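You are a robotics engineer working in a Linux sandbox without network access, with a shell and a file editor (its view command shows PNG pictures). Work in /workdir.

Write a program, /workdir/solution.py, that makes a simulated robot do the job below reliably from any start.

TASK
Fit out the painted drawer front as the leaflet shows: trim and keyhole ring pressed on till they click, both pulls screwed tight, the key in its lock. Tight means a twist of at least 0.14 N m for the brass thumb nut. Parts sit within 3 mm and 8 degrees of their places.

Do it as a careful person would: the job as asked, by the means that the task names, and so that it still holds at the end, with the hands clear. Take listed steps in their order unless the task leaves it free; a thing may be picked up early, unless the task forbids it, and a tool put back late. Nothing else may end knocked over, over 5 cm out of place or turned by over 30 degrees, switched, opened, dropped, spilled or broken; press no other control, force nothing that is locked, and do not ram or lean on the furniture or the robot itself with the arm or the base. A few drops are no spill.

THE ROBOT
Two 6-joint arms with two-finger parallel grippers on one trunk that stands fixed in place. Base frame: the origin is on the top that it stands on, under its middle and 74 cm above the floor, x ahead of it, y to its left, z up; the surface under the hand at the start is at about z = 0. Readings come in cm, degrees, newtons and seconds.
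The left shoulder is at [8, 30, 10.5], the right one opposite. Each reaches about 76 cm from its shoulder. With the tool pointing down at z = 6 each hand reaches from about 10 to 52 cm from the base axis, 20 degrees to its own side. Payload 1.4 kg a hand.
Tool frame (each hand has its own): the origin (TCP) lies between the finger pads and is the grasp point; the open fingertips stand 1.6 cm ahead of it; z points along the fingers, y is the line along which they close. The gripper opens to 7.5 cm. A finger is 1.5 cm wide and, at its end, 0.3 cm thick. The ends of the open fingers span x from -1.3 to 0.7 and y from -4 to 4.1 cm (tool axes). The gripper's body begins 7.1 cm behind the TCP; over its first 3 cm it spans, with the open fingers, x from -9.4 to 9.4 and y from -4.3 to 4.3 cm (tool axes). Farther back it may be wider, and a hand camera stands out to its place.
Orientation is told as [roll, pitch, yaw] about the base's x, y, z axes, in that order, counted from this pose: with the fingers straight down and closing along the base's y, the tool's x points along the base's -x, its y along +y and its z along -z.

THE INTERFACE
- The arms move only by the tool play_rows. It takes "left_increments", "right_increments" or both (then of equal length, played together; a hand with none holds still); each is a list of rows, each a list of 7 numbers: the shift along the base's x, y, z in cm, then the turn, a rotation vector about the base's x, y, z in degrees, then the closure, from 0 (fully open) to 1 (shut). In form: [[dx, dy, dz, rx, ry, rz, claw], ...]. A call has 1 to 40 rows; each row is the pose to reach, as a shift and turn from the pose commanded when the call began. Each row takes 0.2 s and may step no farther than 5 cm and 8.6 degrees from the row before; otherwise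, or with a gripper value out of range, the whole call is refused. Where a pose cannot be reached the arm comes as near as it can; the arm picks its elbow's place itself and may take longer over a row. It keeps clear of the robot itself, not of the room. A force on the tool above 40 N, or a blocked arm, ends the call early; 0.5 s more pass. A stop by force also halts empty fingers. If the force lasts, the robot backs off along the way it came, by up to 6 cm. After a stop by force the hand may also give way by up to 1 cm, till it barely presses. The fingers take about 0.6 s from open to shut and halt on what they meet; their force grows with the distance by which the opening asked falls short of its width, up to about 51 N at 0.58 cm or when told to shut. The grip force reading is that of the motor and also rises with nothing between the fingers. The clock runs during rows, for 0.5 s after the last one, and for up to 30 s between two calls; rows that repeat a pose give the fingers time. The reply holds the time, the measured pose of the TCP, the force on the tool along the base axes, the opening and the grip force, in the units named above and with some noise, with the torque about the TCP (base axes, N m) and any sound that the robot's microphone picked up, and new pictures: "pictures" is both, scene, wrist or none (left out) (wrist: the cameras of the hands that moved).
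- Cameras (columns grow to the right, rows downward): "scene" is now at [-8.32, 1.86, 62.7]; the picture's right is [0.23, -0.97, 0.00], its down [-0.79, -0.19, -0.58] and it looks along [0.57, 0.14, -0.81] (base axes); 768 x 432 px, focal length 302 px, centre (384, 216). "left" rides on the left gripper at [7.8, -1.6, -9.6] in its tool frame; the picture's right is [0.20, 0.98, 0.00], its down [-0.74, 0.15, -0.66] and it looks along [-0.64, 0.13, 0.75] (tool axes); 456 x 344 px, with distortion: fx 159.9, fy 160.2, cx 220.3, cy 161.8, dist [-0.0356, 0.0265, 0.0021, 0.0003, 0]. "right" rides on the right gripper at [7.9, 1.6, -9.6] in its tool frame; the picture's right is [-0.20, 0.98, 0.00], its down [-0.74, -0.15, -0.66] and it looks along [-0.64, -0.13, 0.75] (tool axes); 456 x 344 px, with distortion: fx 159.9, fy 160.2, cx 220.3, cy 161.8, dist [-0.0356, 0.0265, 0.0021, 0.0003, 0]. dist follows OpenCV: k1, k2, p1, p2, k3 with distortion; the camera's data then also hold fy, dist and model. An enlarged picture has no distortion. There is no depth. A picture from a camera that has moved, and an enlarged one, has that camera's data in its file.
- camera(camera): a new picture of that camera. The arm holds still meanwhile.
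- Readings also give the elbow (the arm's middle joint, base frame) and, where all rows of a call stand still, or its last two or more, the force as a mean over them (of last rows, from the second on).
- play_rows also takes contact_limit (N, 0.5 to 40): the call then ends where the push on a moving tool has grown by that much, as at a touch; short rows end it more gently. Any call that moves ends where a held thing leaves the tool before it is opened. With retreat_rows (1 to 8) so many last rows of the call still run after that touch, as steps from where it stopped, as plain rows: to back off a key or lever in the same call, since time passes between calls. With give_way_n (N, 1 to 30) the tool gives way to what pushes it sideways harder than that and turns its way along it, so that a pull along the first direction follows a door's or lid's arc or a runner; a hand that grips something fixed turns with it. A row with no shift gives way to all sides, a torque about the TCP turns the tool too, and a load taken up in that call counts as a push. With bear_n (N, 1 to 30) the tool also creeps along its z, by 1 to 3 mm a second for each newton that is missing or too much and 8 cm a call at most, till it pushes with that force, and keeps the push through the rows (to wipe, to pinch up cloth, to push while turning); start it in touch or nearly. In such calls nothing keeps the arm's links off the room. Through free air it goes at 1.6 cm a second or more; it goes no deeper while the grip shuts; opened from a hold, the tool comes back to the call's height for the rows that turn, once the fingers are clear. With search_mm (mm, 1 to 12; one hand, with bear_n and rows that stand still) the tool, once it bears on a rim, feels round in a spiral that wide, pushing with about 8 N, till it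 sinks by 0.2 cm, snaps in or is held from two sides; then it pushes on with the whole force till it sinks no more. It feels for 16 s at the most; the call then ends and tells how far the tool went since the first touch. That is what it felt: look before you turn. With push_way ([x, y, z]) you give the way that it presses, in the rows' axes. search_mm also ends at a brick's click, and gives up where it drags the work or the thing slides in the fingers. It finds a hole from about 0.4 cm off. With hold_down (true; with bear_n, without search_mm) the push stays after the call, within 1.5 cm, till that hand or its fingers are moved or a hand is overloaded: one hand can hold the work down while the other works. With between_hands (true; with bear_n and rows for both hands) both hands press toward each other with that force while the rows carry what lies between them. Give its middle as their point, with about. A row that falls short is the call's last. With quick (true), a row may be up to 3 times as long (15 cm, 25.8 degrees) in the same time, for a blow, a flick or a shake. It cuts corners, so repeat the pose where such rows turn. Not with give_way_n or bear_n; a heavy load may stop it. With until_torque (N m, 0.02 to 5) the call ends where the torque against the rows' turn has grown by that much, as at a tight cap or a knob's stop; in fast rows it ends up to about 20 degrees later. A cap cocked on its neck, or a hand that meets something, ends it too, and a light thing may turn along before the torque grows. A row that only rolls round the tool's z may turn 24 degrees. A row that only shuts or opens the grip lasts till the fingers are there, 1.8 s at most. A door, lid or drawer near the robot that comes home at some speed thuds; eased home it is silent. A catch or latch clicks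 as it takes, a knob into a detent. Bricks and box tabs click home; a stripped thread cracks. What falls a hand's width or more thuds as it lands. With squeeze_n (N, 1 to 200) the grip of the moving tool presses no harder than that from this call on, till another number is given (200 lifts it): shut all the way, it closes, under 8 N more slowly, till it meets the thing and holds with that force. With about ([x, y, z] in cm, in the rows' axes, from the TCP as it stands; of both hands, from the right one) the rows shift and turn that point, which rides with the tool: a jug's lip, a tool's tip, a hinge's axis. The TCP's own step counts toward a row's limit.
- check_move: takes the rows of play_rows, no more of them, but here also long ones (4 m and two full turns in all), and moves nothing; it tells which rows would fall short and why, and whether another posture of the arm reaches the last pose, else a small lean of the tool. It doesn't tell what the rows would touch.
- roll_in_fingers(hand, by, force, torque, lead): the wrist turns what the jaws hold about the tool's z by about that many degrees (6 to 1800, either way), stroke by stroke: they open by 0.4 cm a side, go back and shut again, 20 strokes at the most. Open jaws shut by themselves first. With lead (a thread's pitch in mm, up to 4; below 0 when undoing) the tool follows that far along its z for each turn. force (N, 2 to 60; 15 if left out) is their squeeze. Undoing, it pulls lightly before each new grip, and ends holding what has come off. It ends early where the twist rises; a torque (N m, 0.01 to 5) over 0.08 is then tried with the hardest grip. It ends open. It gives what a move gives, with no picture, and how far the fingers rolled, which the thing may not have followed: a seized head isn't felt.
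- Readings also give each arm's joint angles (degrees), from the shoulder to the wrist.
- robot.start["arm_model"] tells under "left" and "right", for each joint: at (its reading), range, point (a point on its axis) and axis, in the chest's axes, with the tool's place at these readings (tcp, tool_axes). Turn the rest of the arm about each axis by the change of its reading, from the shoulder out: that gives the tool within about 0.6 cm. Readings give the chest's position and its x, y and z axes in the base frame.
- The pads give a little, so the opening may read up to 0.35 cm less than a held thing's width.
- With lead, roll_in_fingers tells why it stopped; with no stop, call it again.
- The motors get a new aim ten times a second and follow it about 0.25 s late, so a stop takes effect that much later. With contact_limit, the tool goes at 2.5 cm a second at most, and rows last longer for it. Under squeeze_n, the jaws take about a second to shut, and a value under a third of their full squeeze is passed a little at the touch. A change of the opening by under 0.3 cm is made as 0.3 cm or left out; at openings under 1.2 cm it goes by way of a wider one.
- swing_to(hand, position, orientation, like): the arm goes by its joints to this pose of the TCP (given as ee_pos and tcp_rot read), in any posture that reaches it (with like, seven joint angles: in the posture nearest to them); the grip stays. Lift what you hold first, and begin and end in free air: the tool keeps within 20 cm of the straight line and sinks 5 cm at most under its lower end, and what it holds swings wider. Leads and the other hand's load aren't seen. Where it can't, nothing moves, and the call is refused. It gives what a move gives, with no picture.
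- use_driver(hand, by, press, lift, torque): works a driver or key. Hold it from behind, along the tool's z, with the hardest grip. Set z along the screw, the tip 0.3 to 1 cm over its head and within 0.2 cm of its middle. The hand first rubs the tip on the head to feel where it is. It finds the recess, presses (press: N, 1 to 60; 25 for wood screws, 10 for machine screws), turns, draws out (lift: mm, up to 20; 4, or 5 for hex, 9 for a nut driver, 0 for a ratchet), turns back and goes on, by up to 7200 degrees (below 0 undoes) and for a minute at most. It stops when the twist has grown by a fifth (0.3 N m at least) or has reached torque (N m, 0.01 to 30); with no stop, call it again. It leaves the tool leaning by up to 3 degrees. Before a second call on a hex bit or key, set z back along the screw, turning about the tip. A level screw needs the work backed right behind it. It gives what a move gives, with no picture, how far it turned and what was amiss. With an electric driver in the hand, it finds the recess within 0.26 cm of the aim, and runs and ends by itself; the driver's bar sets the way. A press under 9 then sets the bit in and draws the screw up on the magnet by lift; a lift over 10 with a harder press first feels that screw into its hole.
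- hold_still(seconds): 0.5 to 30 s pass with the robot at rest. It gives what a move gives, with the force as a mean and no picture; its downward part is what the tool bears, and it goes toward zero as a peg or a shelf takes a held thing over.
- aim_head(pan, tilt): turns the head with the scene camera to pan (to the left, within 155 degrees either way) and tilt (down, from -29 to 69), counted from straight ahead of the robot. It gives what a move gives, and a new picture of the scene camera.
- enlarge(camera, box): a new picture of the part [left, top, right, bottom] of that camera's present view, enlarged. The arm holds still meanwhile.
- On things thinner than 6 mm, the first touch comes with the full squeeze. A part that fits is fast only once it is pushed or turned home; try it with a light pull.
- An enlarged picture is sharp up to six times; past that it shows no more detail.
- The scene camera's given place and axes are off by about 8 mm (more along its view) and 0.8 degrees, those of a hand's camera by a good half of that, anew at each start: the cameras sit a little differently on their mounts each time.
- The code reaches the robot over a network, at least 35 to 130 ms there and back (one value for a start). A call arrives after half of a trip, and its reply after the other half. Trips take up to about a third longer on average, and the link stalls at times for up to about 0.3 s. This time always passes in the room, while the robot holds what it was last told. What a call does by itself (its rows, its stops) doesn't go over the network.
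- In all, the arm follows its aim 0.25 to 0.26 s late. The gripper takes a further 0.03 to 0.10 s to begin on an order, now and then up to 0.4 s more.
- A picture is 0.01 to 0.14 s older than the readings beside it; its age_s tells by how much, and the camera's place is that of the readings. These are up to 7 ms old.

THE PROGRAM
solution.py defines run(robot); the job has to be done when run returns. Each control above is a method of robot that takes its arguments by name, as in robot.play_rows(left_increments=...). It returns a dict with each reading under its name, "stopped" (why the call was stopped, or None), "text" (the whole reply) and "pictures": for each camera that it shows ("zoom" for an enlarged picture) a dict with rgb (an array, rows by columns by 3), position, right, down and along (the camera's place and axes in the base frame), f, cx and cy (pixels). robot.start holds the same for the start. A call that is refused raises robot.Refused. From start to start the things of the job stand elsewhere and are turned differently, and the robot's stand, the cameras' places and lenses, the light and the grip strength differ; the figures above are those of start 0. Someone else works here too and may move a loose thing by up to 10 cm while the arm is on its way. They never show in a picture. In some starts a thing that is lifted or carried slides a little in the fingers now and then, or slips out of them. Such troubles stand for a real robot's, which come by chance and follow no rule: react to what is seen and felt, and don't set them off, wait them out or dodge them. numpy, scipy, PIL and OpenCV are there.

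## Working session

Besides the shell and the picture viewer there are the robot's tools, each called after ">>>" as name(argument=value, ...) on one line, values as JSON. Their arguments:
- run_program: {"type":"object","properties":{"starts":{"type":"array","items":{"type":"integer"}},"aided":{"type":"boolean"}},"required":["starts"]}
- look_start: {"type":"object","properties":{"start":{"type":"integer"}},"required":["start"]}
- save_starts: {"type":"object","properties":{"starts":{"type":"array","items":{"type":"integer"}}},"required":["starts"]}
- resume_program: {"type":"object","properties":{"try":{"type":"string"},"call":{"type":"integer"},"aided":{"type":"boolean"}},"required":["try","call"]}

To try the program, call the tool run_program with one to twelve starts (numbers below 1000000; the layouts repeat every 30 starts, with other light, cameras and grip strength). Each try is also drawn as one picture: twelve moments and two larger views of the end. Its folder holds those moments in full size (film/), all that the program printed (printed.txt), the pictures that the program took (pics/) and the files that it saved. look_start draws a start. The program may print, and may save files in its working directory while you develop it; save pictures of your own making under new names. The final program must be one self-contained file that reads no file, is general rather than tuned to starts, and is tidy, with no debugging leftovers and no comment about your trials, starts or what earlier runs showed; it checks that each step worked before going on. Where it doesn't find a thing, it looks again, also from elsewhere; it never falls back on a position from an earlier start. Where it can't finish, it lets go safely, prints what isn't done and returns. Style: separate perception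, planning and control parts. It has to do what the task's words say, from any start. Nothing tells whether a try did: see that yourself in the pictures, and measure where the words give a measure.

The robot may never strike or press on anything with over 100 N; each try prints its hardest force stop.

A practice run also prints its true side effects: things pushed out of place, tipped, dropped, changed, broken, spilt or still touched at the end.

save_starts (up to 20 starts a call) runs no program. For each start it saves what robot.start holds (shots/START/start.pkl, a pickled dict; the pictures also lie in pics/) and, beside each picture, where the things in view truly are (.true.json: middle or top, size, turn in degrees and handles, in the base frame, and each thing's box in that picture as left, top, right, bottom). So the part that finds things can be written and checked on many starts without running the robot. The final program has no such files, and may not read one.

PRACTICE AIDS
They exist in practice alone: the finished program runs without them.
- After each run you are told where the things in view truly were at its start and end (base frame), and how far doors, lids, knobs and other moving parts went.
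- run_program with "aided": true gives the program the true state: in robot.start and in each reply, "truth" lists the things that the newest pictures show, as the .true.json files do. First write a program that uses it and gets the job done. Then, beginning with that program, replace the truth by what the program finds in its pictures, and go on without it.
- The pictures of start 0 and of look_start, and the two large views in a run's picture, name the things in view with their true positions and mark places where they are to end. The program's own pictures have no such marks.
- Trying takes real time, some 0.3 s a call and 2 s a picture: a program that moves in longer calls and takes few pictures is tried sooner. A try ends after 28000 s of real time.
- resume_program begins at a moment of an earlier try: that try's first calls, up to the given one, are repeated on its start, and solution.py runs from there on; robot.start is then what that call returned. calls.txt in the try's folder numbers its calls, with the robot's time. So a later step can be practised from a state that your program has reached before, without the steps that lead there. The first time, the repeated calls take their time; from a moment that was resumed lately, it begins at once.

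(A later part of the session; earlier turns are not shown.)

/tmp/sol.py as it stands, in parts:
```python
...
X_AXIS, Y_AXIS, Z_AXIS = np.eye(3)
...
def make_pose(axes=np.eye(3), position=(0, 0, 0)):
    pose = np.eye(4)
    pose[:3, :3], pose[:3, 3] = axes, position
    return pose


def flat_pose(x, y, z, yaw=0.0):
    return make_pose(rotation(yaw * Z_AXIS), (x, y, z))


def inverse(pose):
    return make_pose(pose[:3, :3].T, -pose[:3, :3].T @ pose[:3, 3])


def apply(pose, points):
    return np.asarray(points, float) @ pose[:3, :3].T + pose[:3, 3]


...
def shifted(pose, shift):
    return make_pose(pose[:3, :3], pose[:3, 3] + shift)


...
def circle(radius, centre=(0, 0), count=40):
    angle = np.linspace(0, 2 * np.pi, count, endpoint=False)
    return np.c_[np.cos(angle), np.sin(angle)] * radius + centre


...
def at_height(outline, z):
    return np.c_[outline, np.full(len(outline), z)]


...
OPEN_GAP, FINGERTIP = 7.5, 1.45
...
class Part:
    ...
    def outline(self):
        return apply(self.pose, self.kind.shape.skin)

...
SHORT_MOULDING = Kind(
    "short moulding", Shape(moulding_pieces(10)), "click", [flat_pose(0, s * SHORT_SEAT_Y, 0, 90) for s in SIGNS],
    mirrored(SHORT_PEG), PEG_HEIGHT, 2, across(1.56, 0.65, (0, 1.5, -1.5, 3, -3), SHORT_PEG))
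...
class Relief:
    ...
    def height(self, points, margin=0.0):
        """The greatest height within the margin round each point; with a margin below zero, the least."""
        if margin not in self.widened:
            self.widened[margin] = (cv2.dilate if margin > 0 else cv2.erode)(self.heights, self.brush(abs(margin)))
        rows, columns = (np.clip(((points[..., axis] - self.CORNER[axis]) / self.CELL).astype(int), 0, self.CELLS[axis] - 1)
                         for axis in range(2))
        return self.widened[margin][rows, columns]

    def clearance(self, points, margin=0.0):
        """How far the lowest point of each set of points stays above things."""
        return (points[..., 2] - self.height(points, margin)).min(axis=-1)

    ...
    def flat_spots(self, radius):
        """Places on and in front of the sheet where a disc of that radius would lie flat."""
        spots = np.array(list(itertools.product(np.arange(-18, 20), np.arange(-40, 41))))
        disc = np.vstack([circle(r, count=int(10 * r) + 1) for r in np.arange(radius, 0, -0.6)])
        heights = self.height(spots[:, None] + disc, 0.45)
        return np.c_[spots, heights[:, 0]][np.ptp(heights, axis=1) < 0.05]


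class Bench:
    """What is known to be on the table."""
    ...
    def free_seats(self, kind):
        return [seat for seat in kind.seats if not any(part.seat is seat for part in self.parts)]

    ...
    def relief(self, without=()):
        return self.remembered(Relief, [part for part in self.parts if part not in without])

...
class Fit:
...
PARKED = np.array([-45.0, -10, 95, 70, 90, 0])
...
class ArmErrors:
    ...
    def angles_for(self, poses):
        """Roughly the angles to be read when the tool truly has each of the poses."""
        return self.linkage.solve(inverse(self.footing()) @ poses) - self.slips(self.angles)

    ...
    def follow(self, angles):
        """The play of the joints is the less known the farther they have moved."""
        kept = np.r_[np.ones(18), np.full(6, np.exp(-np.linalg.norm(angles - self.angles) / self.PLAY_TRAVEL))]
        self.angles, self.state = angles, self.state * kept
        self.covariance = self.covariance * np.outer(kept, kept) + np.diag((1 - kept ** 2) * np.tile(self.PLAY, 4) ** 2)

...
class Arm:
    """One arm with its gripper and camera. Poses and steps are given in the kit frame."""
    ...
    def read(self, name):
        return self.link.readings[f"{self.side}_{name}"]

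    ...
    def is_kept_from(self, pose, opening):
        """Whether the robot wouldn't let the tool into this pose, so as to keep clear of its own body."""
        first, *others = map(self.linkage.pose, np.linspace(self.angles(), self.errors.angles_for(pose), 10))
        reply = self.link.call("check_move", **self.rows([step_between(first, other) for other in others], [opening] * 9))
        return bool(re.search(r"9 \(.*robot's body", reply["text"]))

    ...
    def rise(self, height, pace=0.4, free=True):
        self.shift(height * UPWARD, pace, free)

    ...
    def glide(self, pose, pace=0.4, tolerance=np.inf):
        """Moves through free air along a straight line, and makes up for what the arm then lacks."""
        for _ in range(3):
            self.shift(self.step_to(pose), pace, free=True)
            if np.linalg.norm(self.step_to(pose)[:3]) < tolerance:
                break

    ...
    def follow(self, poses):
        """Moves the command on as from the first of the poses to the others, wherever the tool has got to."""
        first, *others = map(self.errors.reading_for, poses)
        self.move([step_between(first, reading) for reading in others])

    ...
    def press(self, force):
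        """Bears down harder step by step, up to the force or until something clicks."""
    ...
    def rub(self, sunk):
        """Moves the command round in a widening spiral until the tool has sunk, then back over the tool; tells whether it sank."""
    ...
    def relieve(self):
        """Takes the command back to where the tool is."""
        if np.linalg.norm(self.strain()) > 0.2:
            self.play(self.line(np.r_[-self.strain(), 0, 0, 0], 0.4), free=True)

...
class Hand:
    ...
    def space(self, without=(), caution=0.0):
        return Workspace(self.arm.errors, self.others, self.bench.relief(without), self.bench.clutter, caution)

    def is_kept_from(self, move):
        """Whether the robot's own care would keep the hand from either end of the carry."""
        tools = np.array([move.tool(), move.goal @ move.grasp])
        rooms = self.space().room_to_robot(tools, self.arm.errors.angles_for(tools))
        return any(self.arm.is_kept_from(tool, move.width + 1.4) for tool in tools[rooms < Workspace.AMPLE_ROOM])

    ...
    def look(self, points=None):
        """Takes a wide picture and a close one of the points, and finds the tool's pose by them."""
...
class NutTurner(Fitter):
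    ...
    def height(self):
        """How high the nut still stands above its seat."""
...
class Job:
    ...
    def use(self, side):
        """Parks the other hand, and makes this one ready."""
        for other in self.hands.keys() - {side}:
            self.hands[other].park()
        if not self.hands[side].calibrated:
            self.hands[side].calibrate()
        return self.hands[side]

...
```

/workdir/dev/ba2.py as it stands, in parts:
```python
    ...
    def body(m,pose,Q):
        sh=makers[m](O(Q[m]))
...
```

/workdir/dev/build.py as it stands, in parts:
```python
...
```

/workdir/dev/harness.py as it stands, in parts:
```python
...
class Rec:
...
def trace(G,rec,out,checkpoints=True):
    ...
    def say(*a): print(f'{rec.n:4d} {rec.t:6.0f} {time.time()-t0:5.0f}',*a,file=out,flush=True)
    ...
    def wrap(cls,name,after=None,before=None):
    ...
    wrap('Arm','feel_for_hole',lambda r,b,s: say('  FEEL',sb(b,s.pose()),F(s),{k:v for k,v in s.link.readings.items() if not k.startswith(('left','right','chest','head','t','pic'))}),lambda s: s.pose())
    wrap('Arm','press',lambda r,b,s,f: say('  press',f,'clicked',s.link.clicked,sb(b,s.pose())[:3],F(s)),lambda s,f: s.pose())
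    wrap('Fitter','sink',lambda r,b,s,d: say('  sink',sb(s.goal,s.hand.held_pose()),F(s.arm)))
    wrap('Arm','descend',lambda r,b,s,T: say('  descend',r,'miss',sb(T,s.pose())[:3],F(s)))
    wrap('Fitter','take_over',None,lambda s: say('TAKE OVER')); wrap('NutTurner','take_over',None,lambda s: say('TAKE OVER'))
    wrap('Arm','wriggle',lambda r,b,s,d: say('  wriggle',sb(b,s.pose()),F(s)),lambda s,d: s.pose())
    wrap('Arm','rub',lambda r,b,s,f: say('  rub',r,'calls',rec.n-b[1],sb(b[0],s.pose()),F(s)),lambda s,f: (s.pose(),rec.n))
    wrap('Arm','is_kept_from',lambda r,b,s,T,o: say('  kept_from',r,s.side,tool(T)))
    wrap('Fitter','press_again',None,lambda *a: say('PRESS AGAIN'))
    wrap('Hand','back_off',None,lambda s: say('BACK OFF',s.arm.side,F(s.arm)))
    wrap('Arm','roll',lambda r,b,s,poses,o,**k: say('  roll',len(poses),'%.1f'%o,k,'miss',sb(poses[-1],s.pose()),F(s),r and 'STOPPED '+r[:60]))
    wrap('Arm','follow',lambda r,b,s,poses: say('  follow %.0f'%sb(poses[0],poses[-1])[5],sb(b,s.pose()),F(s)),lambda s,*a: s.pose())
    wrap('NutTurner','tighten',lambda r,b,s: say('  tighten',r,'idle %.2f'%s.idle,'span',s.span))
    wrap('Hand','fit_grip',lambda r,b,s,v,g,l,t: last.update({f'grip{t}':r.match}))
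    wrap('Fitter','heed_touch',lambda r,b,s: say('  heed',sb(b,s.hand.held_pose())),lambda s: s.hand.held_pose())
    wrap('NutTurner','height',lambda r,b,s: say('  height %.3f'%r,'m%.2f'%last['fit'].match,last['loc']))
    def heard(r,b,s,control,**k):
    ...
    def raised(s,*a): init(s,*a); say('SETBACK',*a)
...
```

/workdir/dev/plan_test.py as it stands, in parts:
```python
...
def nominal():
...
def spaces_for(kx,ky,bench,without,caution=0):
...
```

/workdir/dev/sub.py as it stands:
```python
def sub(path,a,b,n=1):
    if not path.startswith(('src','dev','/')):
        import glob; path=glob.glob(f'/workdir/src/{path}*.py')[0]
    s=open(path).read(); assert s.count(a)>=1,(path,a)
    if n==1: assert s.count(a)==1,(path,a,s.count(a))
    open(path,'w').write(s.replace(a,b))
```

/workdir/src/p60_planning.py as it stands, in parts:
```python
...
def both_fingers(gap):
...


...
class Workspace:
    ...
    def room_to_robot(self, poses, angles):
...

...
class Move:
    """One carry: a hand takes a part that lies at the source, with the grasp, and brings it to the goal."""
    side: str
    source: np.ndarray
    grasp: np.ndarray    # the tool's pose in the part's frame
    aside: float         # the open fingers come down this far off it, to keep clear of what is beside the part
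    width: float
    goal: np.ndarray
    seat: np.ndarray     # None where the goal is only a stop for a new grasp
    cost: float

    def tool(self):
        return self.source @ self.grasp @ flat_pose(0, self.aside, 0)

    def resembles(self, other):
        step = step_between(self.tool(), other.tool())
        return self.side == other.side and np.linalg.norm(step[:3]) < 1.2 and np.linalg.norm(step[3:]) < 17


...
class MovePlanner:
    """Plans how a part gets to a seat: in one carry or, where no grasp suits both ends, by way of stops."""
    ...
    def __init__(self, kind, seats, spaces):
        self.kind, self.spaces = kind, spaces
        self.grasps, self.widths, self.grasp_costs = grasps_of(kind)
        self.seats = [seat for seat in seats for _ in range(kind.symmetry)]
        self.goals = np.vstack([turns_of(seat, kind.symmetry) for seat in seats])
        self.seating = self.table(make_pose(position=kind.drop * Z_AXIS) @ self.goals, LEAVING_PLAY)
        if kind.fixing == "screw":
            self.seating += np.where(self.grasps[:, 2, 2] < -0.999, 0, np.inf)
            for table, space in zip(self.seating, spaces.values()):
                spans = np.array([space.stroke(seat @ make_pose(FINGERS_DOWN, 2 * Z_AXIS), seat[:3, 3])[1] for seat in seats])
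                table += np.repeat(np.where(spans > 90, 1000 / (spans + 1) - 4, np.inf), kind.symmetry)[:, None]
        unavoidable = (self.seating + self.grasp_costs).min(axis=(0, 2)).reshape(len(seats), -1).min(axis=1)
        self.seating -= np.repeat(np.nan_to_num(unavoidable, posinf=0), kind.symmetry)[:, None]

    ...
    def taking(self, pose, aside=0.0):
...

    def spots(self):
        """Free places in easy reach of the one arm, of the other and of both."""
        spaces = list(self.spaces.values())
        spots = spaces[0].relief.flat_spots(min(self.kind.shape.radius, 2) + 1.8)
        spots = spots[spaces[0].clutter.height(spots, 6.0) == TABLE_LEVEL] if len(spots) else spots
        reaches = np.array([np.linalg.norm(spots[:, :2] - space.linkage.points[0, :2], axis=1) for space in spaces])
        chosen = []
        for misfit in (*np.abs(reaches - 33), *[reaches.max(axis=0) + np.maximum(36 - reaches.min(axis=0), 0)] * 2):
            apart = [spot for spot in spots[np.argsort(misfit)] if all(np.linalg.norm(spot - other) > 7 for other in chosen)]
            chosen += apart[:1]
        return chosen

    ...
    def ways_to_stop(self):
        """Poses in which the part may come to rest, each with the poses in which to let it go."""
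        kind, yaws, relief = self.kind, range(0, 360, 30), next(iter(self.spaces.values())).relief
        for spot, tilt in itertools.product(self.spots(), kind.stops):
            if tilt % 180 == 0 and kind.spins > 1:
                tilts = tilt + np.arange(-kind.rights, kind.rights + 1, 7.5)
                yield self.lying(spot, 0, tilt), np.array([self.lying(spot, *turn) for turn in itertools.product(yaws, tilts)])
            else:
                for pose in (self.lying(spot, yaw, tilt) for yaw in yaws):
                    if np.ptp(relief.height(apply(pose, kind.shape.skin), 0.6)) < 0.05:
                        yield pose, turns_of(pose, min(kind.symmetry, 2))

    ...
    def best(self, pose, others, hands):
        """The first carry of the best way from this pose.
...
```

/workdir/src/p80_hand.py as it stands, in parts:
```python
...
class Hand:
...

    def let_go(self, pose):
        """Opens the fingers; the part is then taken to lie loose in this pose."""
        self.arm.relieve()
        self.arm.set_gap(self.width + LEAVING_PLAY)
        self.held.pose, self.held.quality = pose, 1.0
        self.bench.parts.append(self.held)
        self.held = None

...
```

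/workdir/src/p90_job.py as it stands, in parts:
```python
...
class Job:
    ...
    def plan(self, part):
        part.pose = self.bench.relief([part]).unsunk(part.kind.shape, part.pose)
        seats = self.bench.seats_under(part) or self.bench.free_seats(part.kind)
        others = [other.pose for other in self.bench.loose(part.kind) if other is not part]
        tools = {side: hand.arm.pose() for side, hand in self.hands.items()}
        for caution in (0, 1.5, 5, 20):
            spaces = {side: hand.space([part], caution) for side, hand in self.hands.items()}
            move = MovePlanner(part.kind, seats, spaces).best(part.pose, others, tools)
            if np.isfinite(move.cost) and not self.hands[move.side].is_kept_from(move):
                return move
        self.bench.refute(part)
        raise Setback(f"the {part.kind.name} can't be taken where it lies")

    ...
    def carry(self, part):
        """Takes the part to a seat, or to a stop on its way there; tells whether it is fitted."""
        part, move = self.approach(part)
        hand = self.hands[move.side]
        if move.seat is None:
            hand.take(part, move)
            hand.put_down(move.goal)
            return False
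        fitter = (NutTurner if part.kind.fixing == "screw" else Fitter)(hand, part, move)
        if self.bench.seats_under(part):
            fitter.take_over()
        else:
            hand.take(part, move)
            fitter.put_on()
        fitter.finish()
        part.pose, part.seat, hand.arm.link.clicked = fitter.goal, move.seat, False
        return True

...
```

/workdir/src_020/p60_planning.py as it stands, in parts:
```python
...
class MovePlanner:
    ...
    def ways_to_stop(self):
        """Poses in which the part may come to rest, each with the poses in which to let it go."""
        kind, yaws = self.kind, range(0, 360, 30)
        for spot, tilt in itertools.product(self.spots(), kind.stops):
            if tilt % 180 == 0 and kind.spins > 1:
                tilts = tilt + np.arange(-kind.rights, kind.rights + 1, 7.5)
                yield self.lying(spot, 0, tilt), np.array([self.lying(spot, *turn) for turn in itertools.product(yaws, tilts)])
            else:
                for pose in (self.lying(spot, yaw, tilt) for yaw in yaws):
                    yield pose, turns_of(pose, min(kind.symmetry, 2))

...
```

```bash
cd /workdir; dev/tr.sh 020_12 93 135 200 | head -32; cat dev/tr.sh
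```

```text
93 measure loc[.2 -.28 -.42 -.65 .26 .4] m.41 -> short moulding [10.84 29.59 -2.55] y-90 t1 q.98 d [-.06 .53 -.56 .78 .04 .43]
93 plan short moulding [10.84 29.59 -2.55] y-90 t1 q.98 left cost 20.3 take [10.61 29.55 -.43] y0 l8 -> seat [0 22.1 0] y-90 t0 [-.23 22.1 2.13] y-0 l8 .1s
96 measure loc[.03 -.1 -.07 -.55 .07 .35] m.42 -> short moulding [10.9 29.61 -2.46] y-90 t0 q.90 d [.06 .02 .09 -.79 -.22 .02]
100 set_gap .00 [10.61 29.56 -.23] y0 l8 F[-.4 .2 1.] M[-.04 -.04 .04] gap1.52 g50.9 s[0 .04 -.01]
103 watch loc[.01 -.04 -.02 -.13 .06 .19] m.48 dH [-.11 .2 .12 .19 .66 .06] m.82/.00
104 travel left [.1 21.85 5.35] y-1 l9 miss [.29 -.16 .49] 2s
106 watch loc[-.14 -.61 .25 -.41 .06 -.12] m.92 dH [.04 -.01 -.01 .27 -.18 -.03] m.87/.00 err [.22 -.67 3.45 -.39 -.97 -.93]
109 watch loc[-.04 -.21 .02 -.11 -.11 -.17] m.90 dH [-.04 -.01 .01 -.3 .12 .01] m.84/.00 err [-.19 -.16 1.07 -.02 -.02 -.02]
112 watch loc[-.01 .02 -.02 .02 0 .07] m.89 dH [.02 .01 -.03 -.1 -.2 -.07] m.86/.00 err [.03 .02 .92 -.07 -.28 .21]
113 sink [-.01 .05 .28 -.17 -.3 .19] F[-.1 -.4 1.1] M[-.01 0 -.04] gap1.52 g51.0 s[.03 -.05 -.27]
114 wriggle [.06 .04 -.23 -.18 .2 -.03] F[-1.5 -1.3 5.6] M[-.02 .01 .02] gap1.52 g50.4 s[-.02 -.07 -.64]
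116 watch loc[-.02 -.06 .05 -.03 -.07 -.03] m.89 dH [-.03 -.01 .03 .01 .2 .06] m.81/.00 err [.02 0 .12 -.36 0 .15]
121 press 31 clicked False [-.27 .09 -.55] F[-1.5 .1 30.2] M[.26 .28 .06] gap1.52 g51.3 s[.24 -.1 -3.36]
123 HEARD snap
123 set_gap 2.36 [-.22 22.07 2.16] y0 l9 F[-.4 -.6 1.6] M[-.03 0 .02] gap2.33 g.1 s[-.03 -.05 -.01]
126 measure loc[-.02 -.19 .06 -.21 -.06 .09] m.90 -> short moulding [.02 22.12 -.05] y-90 t1 q.84 d [.02 .02 -.05 .91 -.23 .18]
126 ===== short moulding cpu 15 rss 205
126 plan short moulding [-12.16 -29.43 -3.38] y177 t1 q.71 right cost 55.1 take [-12.08 -27.71 -1.59] y87 l15 -> seat [0 -22.1 0] y90 t0 [1.72 -22.1 1.78] y0 l15 .1s
127 travel left [-4.16 48.24 18.43] y46 l27 miss [.23 .34 .24] 3s
128 travel right [1.39 -14.71 8.87] y20 l10 miss [-.15 -.17 .01] 4s
129 calibrate right [8.06 1.82 -8.58] m.84
130 look loc[1.29 -.22 -.32 -.15 1.13 .84] m.89
131 travel right [-11.89 -27.61 3.3] y86 l14 miss [.16 .1 -.13] 3s
133 measure loc[.21 .04 -.45 -.09 -.35 -.28] m.90 -> short moulding [-12.18 -29.4 -3.36] y177 t1 q.95 d [-.02 .03 .02 -.42 1.68 -.01]
133 plan short moulding [-12.18 -29.4 -3.35] y177 t1 q.95 right cost 53.4 take [-12.05 -27.67 -1.58] y87 l15 -> seat [0 -22.1 0] y90 t0 [1.72 -22.1 1.78] y0 l15 .1s
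#!/bin/bash
# tr.sh run_start from to [width]: the trace between two calls
awk -v a=$2 -v b=$3 '$1+0>=a && $1+0<=b && $1 ~ /^[0-9]+$/ && $4!="PRINT"' /workdir/runs/${1/_/_start}/trace.txt | awk '{$2="";$3="";print}' | sed -E 's/\[ /[/g; s/ \]/]/g; s/([^0-9])0\.([0-9])/\1.\2/g; s/-?0\.([] ])/0\1/g; s/stopped in row//; s/  +/ /g' | cut -c1-${4:-170}
```

```bash
cd /workdir; dev/tr.sh 020_12 134 215 170 | grep -v "watch" | head -28
```

```text
136 measure loc[.03 .05 -.06 .11 -.11 .32] m.92 -> short moulding [-12.16 -29.38 -3.38] y177 t1 q.94 d [.02 .02 -.03 .26 -.1 0]
140 HEARD None 2 (right hand): the force on the tool passed its limit at 40 N (the readings are from after the stop); the commanded pose is now the me
140 set_gap .00 [-10.89 -28.34 -.18] y87 l18 F[.1 0 .8] M[-.02 .01 0] gap.0 g.0 s[0 0 0]
140 SETBACK the fingers have missed the short moulding
140 BACK OFF right F[.1 0 .8] M[-.02 .01 0] gap.0 g.0 s[0 0 0]
141 set_gap 1.00 [-10.92 -28.17 -.5] y87 l17 F[-.6 -1.3 1.] M[.02 -.02 .03] gap1.0 g.1 s[.02 -.18 .33]
143 travel right [-4.21 -50.69 17.] y-44 l24 miss [-.35 .25 .08] 5s
150 overview m.82 [1776 681]
150 survey:
150 plan short moulding [-12.05 -29.43 -3.39] y177 t1 q.71 right cost 55.1 take [-11.97 -27.71 -1.61] y87 l15 -> seat [0 -22.1 0] y90 t0 [1.72 -22.1 1.78] y0 l15 .1s
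151 travel right [-11.36 -27.14 3.31] y85 l14 miss [.19 .15 .02] 8s
153 measure loc[.03 -.02 -.05 -.2 -.22 -.2] m.90 -> short moulding [-12.04 -29.42 -3.39] y177 t1 q.95 d [.01 .02 -.01 -.35 1.81 .06]
153 plan short moulding [-12.04 -29.42 -3.34] y177 t1 q.95 right cost 53.1 take [-11.91 -27.82 -1.6] y87 l8 -> seat [0 -22.1 0] y90 t0 [1.59 -22.1 1.75] y0 l8 .1s
156 measure loc[.06 .07 -.01 .15 -.16 .31] m.93 -> short moulding [-12.02 -29.32 -3.47] y177 t1 q.92 d [.02 .1 -.13 .85 -.04 .04]
160 HEARD None 2 (right hand): the force on the tool passed its limit at 42 N (the readings are from after the stop); the commanded pose is now the me
160 SETBACK 2 (right hand): the force on the tool passed its limit at 42 N (the readings are from after the stop); the commanded pose is now the measured one
160 BACK OFF right F[-.8 -1. .8] M[-.01 .02 .03] gap3.0 g.1 s[0 0 0]
161 set_gap 4.00 [-12.22 -28.06 -.56] y86 l8 F[-.5 .7 4.] M[0 -.08 -.02] gap4.0 g.0 s[-.25 -.31 .22]
162 plan short moulding [-12.02 -29.32 -3.35] y177 t1 q.95 right cost 52.9 take [-11.89 -27.74 -1.59] y87 l7 -> seat [0 -22.1 0] y90 t0 [1.59 -22.1 1.75] y0 l8 .1s
163 travel right [-11.89 -27.72 3.45] y87 l7 miss [0 .04 .05] 1s
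165 measure loc[-.01 -.02 -.02 -.06 -.18 -.04] m.90 -> short moulding [-11.99 -29.38 -3.39] y177 t2 q.88 d [.02 -.07 -.04 -1.39 -2.58 -.07]
165 plan short moulding [-11.99 -29.38 -3.3] y177 t2 q.88 right cost 53.4 take [-11.94 -27.63 -1.55] y86 l16 -> seat [0 -22.1 0] y90 t0 [1.72 -22.1 1.78] y0 l15 .1s
168 measure loc[-.01 -.02 -.06 .13 .02 -.11] m.93 -> short moulding [-12. -29.39 -3.43] y177 t0 q.94 d [-.01 0 -.12 .98 1.79 .01]
171 HEARD None 2 (right hand): the force on the tool passed its limit at 42 N (the readings are from after the stop); the commanded pose is now the me
171 SETBACK 2 (right hand): the force on the tool passed its limit at 42 N (the readings are from after the stop); the commanded pose is now the measured one
171 BACK OFF right F[-1. .4 .4] M[-.02 0 -.01] gap3.0 g.1 s[0 0 0]
172 set_gap 4.00 [-12.03 -27.85 -.52] y87 l16 F[-1.1 1.7 4.4] M[.02 -.06 .01] gap4.0 g.0 s[-.18 -.21 .22]
173 plan short moulding [-12. -29.39 -3.39] y177 t0 q.88 right cost 52.8 take [-11.9 -27.8 -1.64] y87 l8 -> seat [0 -22.1 0] y90 t0 [1.59 -22.1 1.75] y0 l8 .1s
```

```bash
cd /workdir; sed -n 48,60p src/p10*.py; sed -n 78,98p src/p20*.py; python3 - <<'EOF'
import sys; sys.path.insert(0,'dev')
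from sub import sub
sub('p60','''    width: float
''','''    width: float         # none for a drag with the shut fingers
''')
sub('p60','''        self.kind, self.spaces = kind, spaces
''','''        self.kind, self.spaces, self.relief = kind, spaces, next(iter(spaces.values())).relief
''')
sub('p60','spots = spaces[0].relief.flat_spots(','spots = self.relief.flat_spots(')
sub('p60','''        kind, yaws, relief = self.kind, range(0, 360, 30), next(iter(self.spaces.values())).relief
''','''        kind, yaws = self.kind, range(0, 360, 30)
''')
sub('p60','if np.ptp(relief.height(apply(pose, kind.shape.skin), 0.6)) < 0.05:','if np.ptp(self.relief.height(apply(pose, kind.shape.skin), 0.6)) < 0.05:')
s=open('src/p60_planning.py').read()
s+='''
    def is_blocked(self, move):
        """Whether the fingers would come down on something else than their places beside the part."""
        return np.isinf(move.cost) or self.relief.clearance(apply(move.tool(), both_fingers(move.width + self.kind.play))) < -0.35

    def drag(self, pose):
        """The best way to draw a part to where it is easier to take, with the shut fingers on its leading end; or none."""
        skin = apply(pose, self.kind.shape.skin)
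        ways = [way for length in (4, 9, 14) for way in at_height(circle(length, count=24), 0)
                if np.ptp(self.relief.height(skin + np.linspace(0.1, 1, 15)[:, None, None] * way)) < 0.1]
        if not ways:
            return None
        way = min(ways, key=lambda way: self.taking(shifted(pose, way)).min() + 0.1 * np.linalg.norm(way))
        leading = max((apply(pose, pinch[0]) for pinch in self.kind.pinches), key=way.dot)
        top = np.r_[leading[:2], skin[:, 2].max()]
        turns = itertools.starmap(tool_axes, itertools.product(range(0, 360, 15), range(-30, 31, 10)))
        tools = np.array([make_pose(axes, top - FINGERTIP * axes[:, 2]) for axes in turns])
        costs = np.array([space.costs(tools, 0) + space.costs(shifted(tools, way), 0) for space in self.spaces.values()])
        arm, tool = np.unravel_index(costs.argmin(), costs.shape)
        return Move(list(self.spaces)[arm], pose, inverse(pose) @ tools[tool], 0, 0, shifted(pose, way), None, costs.min())
'''
open('src/p60_planning.py','w').write(s)
sub('p90','''            move = MovePlanner(part.kind, seats, spaces).best(part.pose, others, tools)
''','''            planner = MovePlanner(part.kind, seats, spaces)
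            move = planner.best(part.pose, others, tools)
            if planner.is_blocked(move):
                move = planner.drag(part.pose) or move
''')
sub('p90','''        if move.seat is None:
            hand.take''','''        if not move.width:
            hand.drag(part, move)
            return False
        if move.seat is None:
            hand.take''')
sub('p80','''    def let_go(self, pose):''','''    def drag(self, part, move):
        self.arm.opening = 0
        self.arm.glide(raised(move.tool(), 1.8))
        self.look(part.outline())
        self.arm.glide(raised(move.tool(), 0.3), 0.3, 0.15)
        self.arm.press(7)
        self.arm.follow(np.linspace(move.tool(), move.goal @ move.grasp, 20))
        self.arm.relieve()
        self.arm.rise(3.5)
        part.pose = move.goal

    def let_go(self, pose):''')
sub('dev/harness.py','''    wrap('Fitter','press_again\'''','''    wrap('Hand','drag',lambda r,b,s,p,m: say('DRAGGED',tool(s.arm.pose())))
    wrap('Fitter','press_again\'''')
EOF
cd dev; cat > t.py <<'EOF'
from plan_test import *
b=Bench(); b.parts=nominal()
part=[p for p in b.parts if p.kind is SHORT_MOULDING][1]
for pose in (flat_pose(-12.19,-29.38,-3.37,177),flat_pose(-11.5,-9.38,-3.37,180)):
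  part.pose=pose
  for c in (0,20):
    t=time.time(); sp=spaces_for(29.2,2,b,[part],c); pl=MovePlanner(part.kind,b.free_seats(part.kind),sp); m=pl.best(part.pose,[],{s:x.linkage.pose(PARKED) for s,x in sp.items()})
    print(pl.is_blocked(m),end=' '); m=pl.drag(part.pose)
    T=np.array([m.tool(),m.goal@m.grasp]); x=sp[m.side]
    print(c,m.side,'%.1f'%m.cost,m.aside,T[0,:3,3],T[0,:3,2],'->',m.goal[:3,3],'room',x.room_to_robot(T,x.errors.angles_for(T)),'%.1fs'%(time.time()-t))
EOF
python3 t.py
```

```text
def nudged(pose, step):
    """The pose shifted by step[:3] and turned about its own origin by step[3:] (outer axes)."""
    return make_pose(rotation(step[3:]) @ pose[:3, :3], pose[:3, 3] + step[:3])


def shifted(pose, shift):
    return make_pose(pose[:3, :3], pose[:3, 3] + shift)


def raised(pose, height):
    return shifted(pose, height * Z_AXIS)


        self.normals = np.array([np.zeros(3) if p.normal is None else p.normal for p in pieces])
        self.levels = np.array([p.level for p in pieces])
        self.radius = np.linalg.norm(self.points[:, :2], axis=1).max()
        self.low, self.high = self.points.min(axis=0), self.points.max(axis=0)
        self.corners = np.array(list(itertools.product(*zip(self.low, self.high))))

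    def skin(self):
        """Points all over the shape, at most one to a cell of a fine grid."""
        sides = [np.linspace(a, b, int(np.linalg.norm(b - a) / 0.3) + 2) for piece in self.pieces if piece.normal is not None
                 for a, b in zip(piece.points, np.roll(piece.points, -1, axis=0))]
        points = np.vstack([self.points, *sides])
        points = points[np.argsort(-np.linalg.norm(points - (self.low + self.high) / 2, axis=1))]
        return points[np.unique(np.floor(points / 0.45), axis=0, return_index=True)[1]]

    def painting_order(self, eye):
        """The pieces that face the eye, the hindmost first."""
        offset = eye - self.middles
        facing = (offset * self.normals).sum(axis=1) >= 0
        depth = np.abs(eye[2] - self.levels) + 1e-6 * np.linalg.norm(offset, axis=1) * ~self.normals[:, 2].astype(bool)
        return [i for i in np.argsort(-np.round(depth, 7), kind="stable") if facing[i]]
False Traceback (most recent call last):
  File "/workdir/dev/t.py", line 8, in <module>
    print(pl.is_blocked(m),end=' '); m=pl.drag(part.pose)
                                       ~~~~~~~^^^^^^^^^^^
  File "/tmp/sol.py", line 1645, in drag
    costs = np.array([space.costs(tools, 0) + space.costs(shifted(tools, way), 0) for space in self.spaces.values()])
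                                                          ~~~~~~~^^^^^^^^^^^^
  File "/tmp/sol.py", line 69, in shifted
    return make_pose(pose[:3, :3], pose[:3, 3] + shift)
                                   ~~~~~~~~~~~~^~~~~~~
ValueError: operands could not be broadcast together with shapes (3,4) (3,) 
```

```bash
cd /workdir; python3 - <<'EOF'
import sys; sys.path.insert(0,'dev')
from sub import sub
sub('p10','    return make_pose(pose[:3, :3], pose[:3, 3] + shift)\n','    return make_pose(position=shift) @ pose\n')
sub('p60','make_pose(position=self.HOVER * Z_AXIS) @ poses[upright]','raised(poses[upright], self.HOVER)')
sub('p60','make_pose(position=kind.drop * Z_AXIS) @ self.goals','raised(self.goals, kind.drop)')
EOF
cd dev; python3 t.py
```

```text
False 0 right 8.2 0 [-12.159 -33.076  -0.762] [-0.129  0.483 -0.866] -> [-12.19 -43.38  -3.37] room [1.76  4.825] 1.5s
True 20 left 80.7 0 [-11.67  -25.756  -0.762] [-0.25  -0.433 -0.866] -> [-15.813 -15.857  -3.37 ] room [3.35  9.176] 1.4s
True 0 left 0.4 0 [-11.5   -12.38   -0.567] [ 0.  0. -1.] -> [-15.364 -10.415  -3.37 ] room [8.946 5.984] 1.3s
True 20 left 0.4 0 [-11.5   -12.38   -0.567] [ 0.  0. -1.] -> [-15.364 -10.415  -3.37 ] room [9.492 7.509] 1.3s
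```

```bash
cd /workdir; python3 - <<'EOF'
import sys; sys.path.insert(0,'dev')
from sub import sub
sub('p90','not self.hands[move.side].is_kept_from(move)','not self.use(move.side).is_kept_from(move)')
sub('p70','''so as to keep clear of its own body."""''','''so as to keep clear of itself."""''')
sub('p70','''r"9 \\(.*robot's body"''','''r"9 \\(.*would meet"''')
EOF
python3 dev/build.py "only={12:'SSgK',0:'gK',4:'gK',5:'gK',2:'gK',3:'gK',6:'K',9:'K',10:'gK',15:'SSK'},wall=900"
```

```text
(no output)
```

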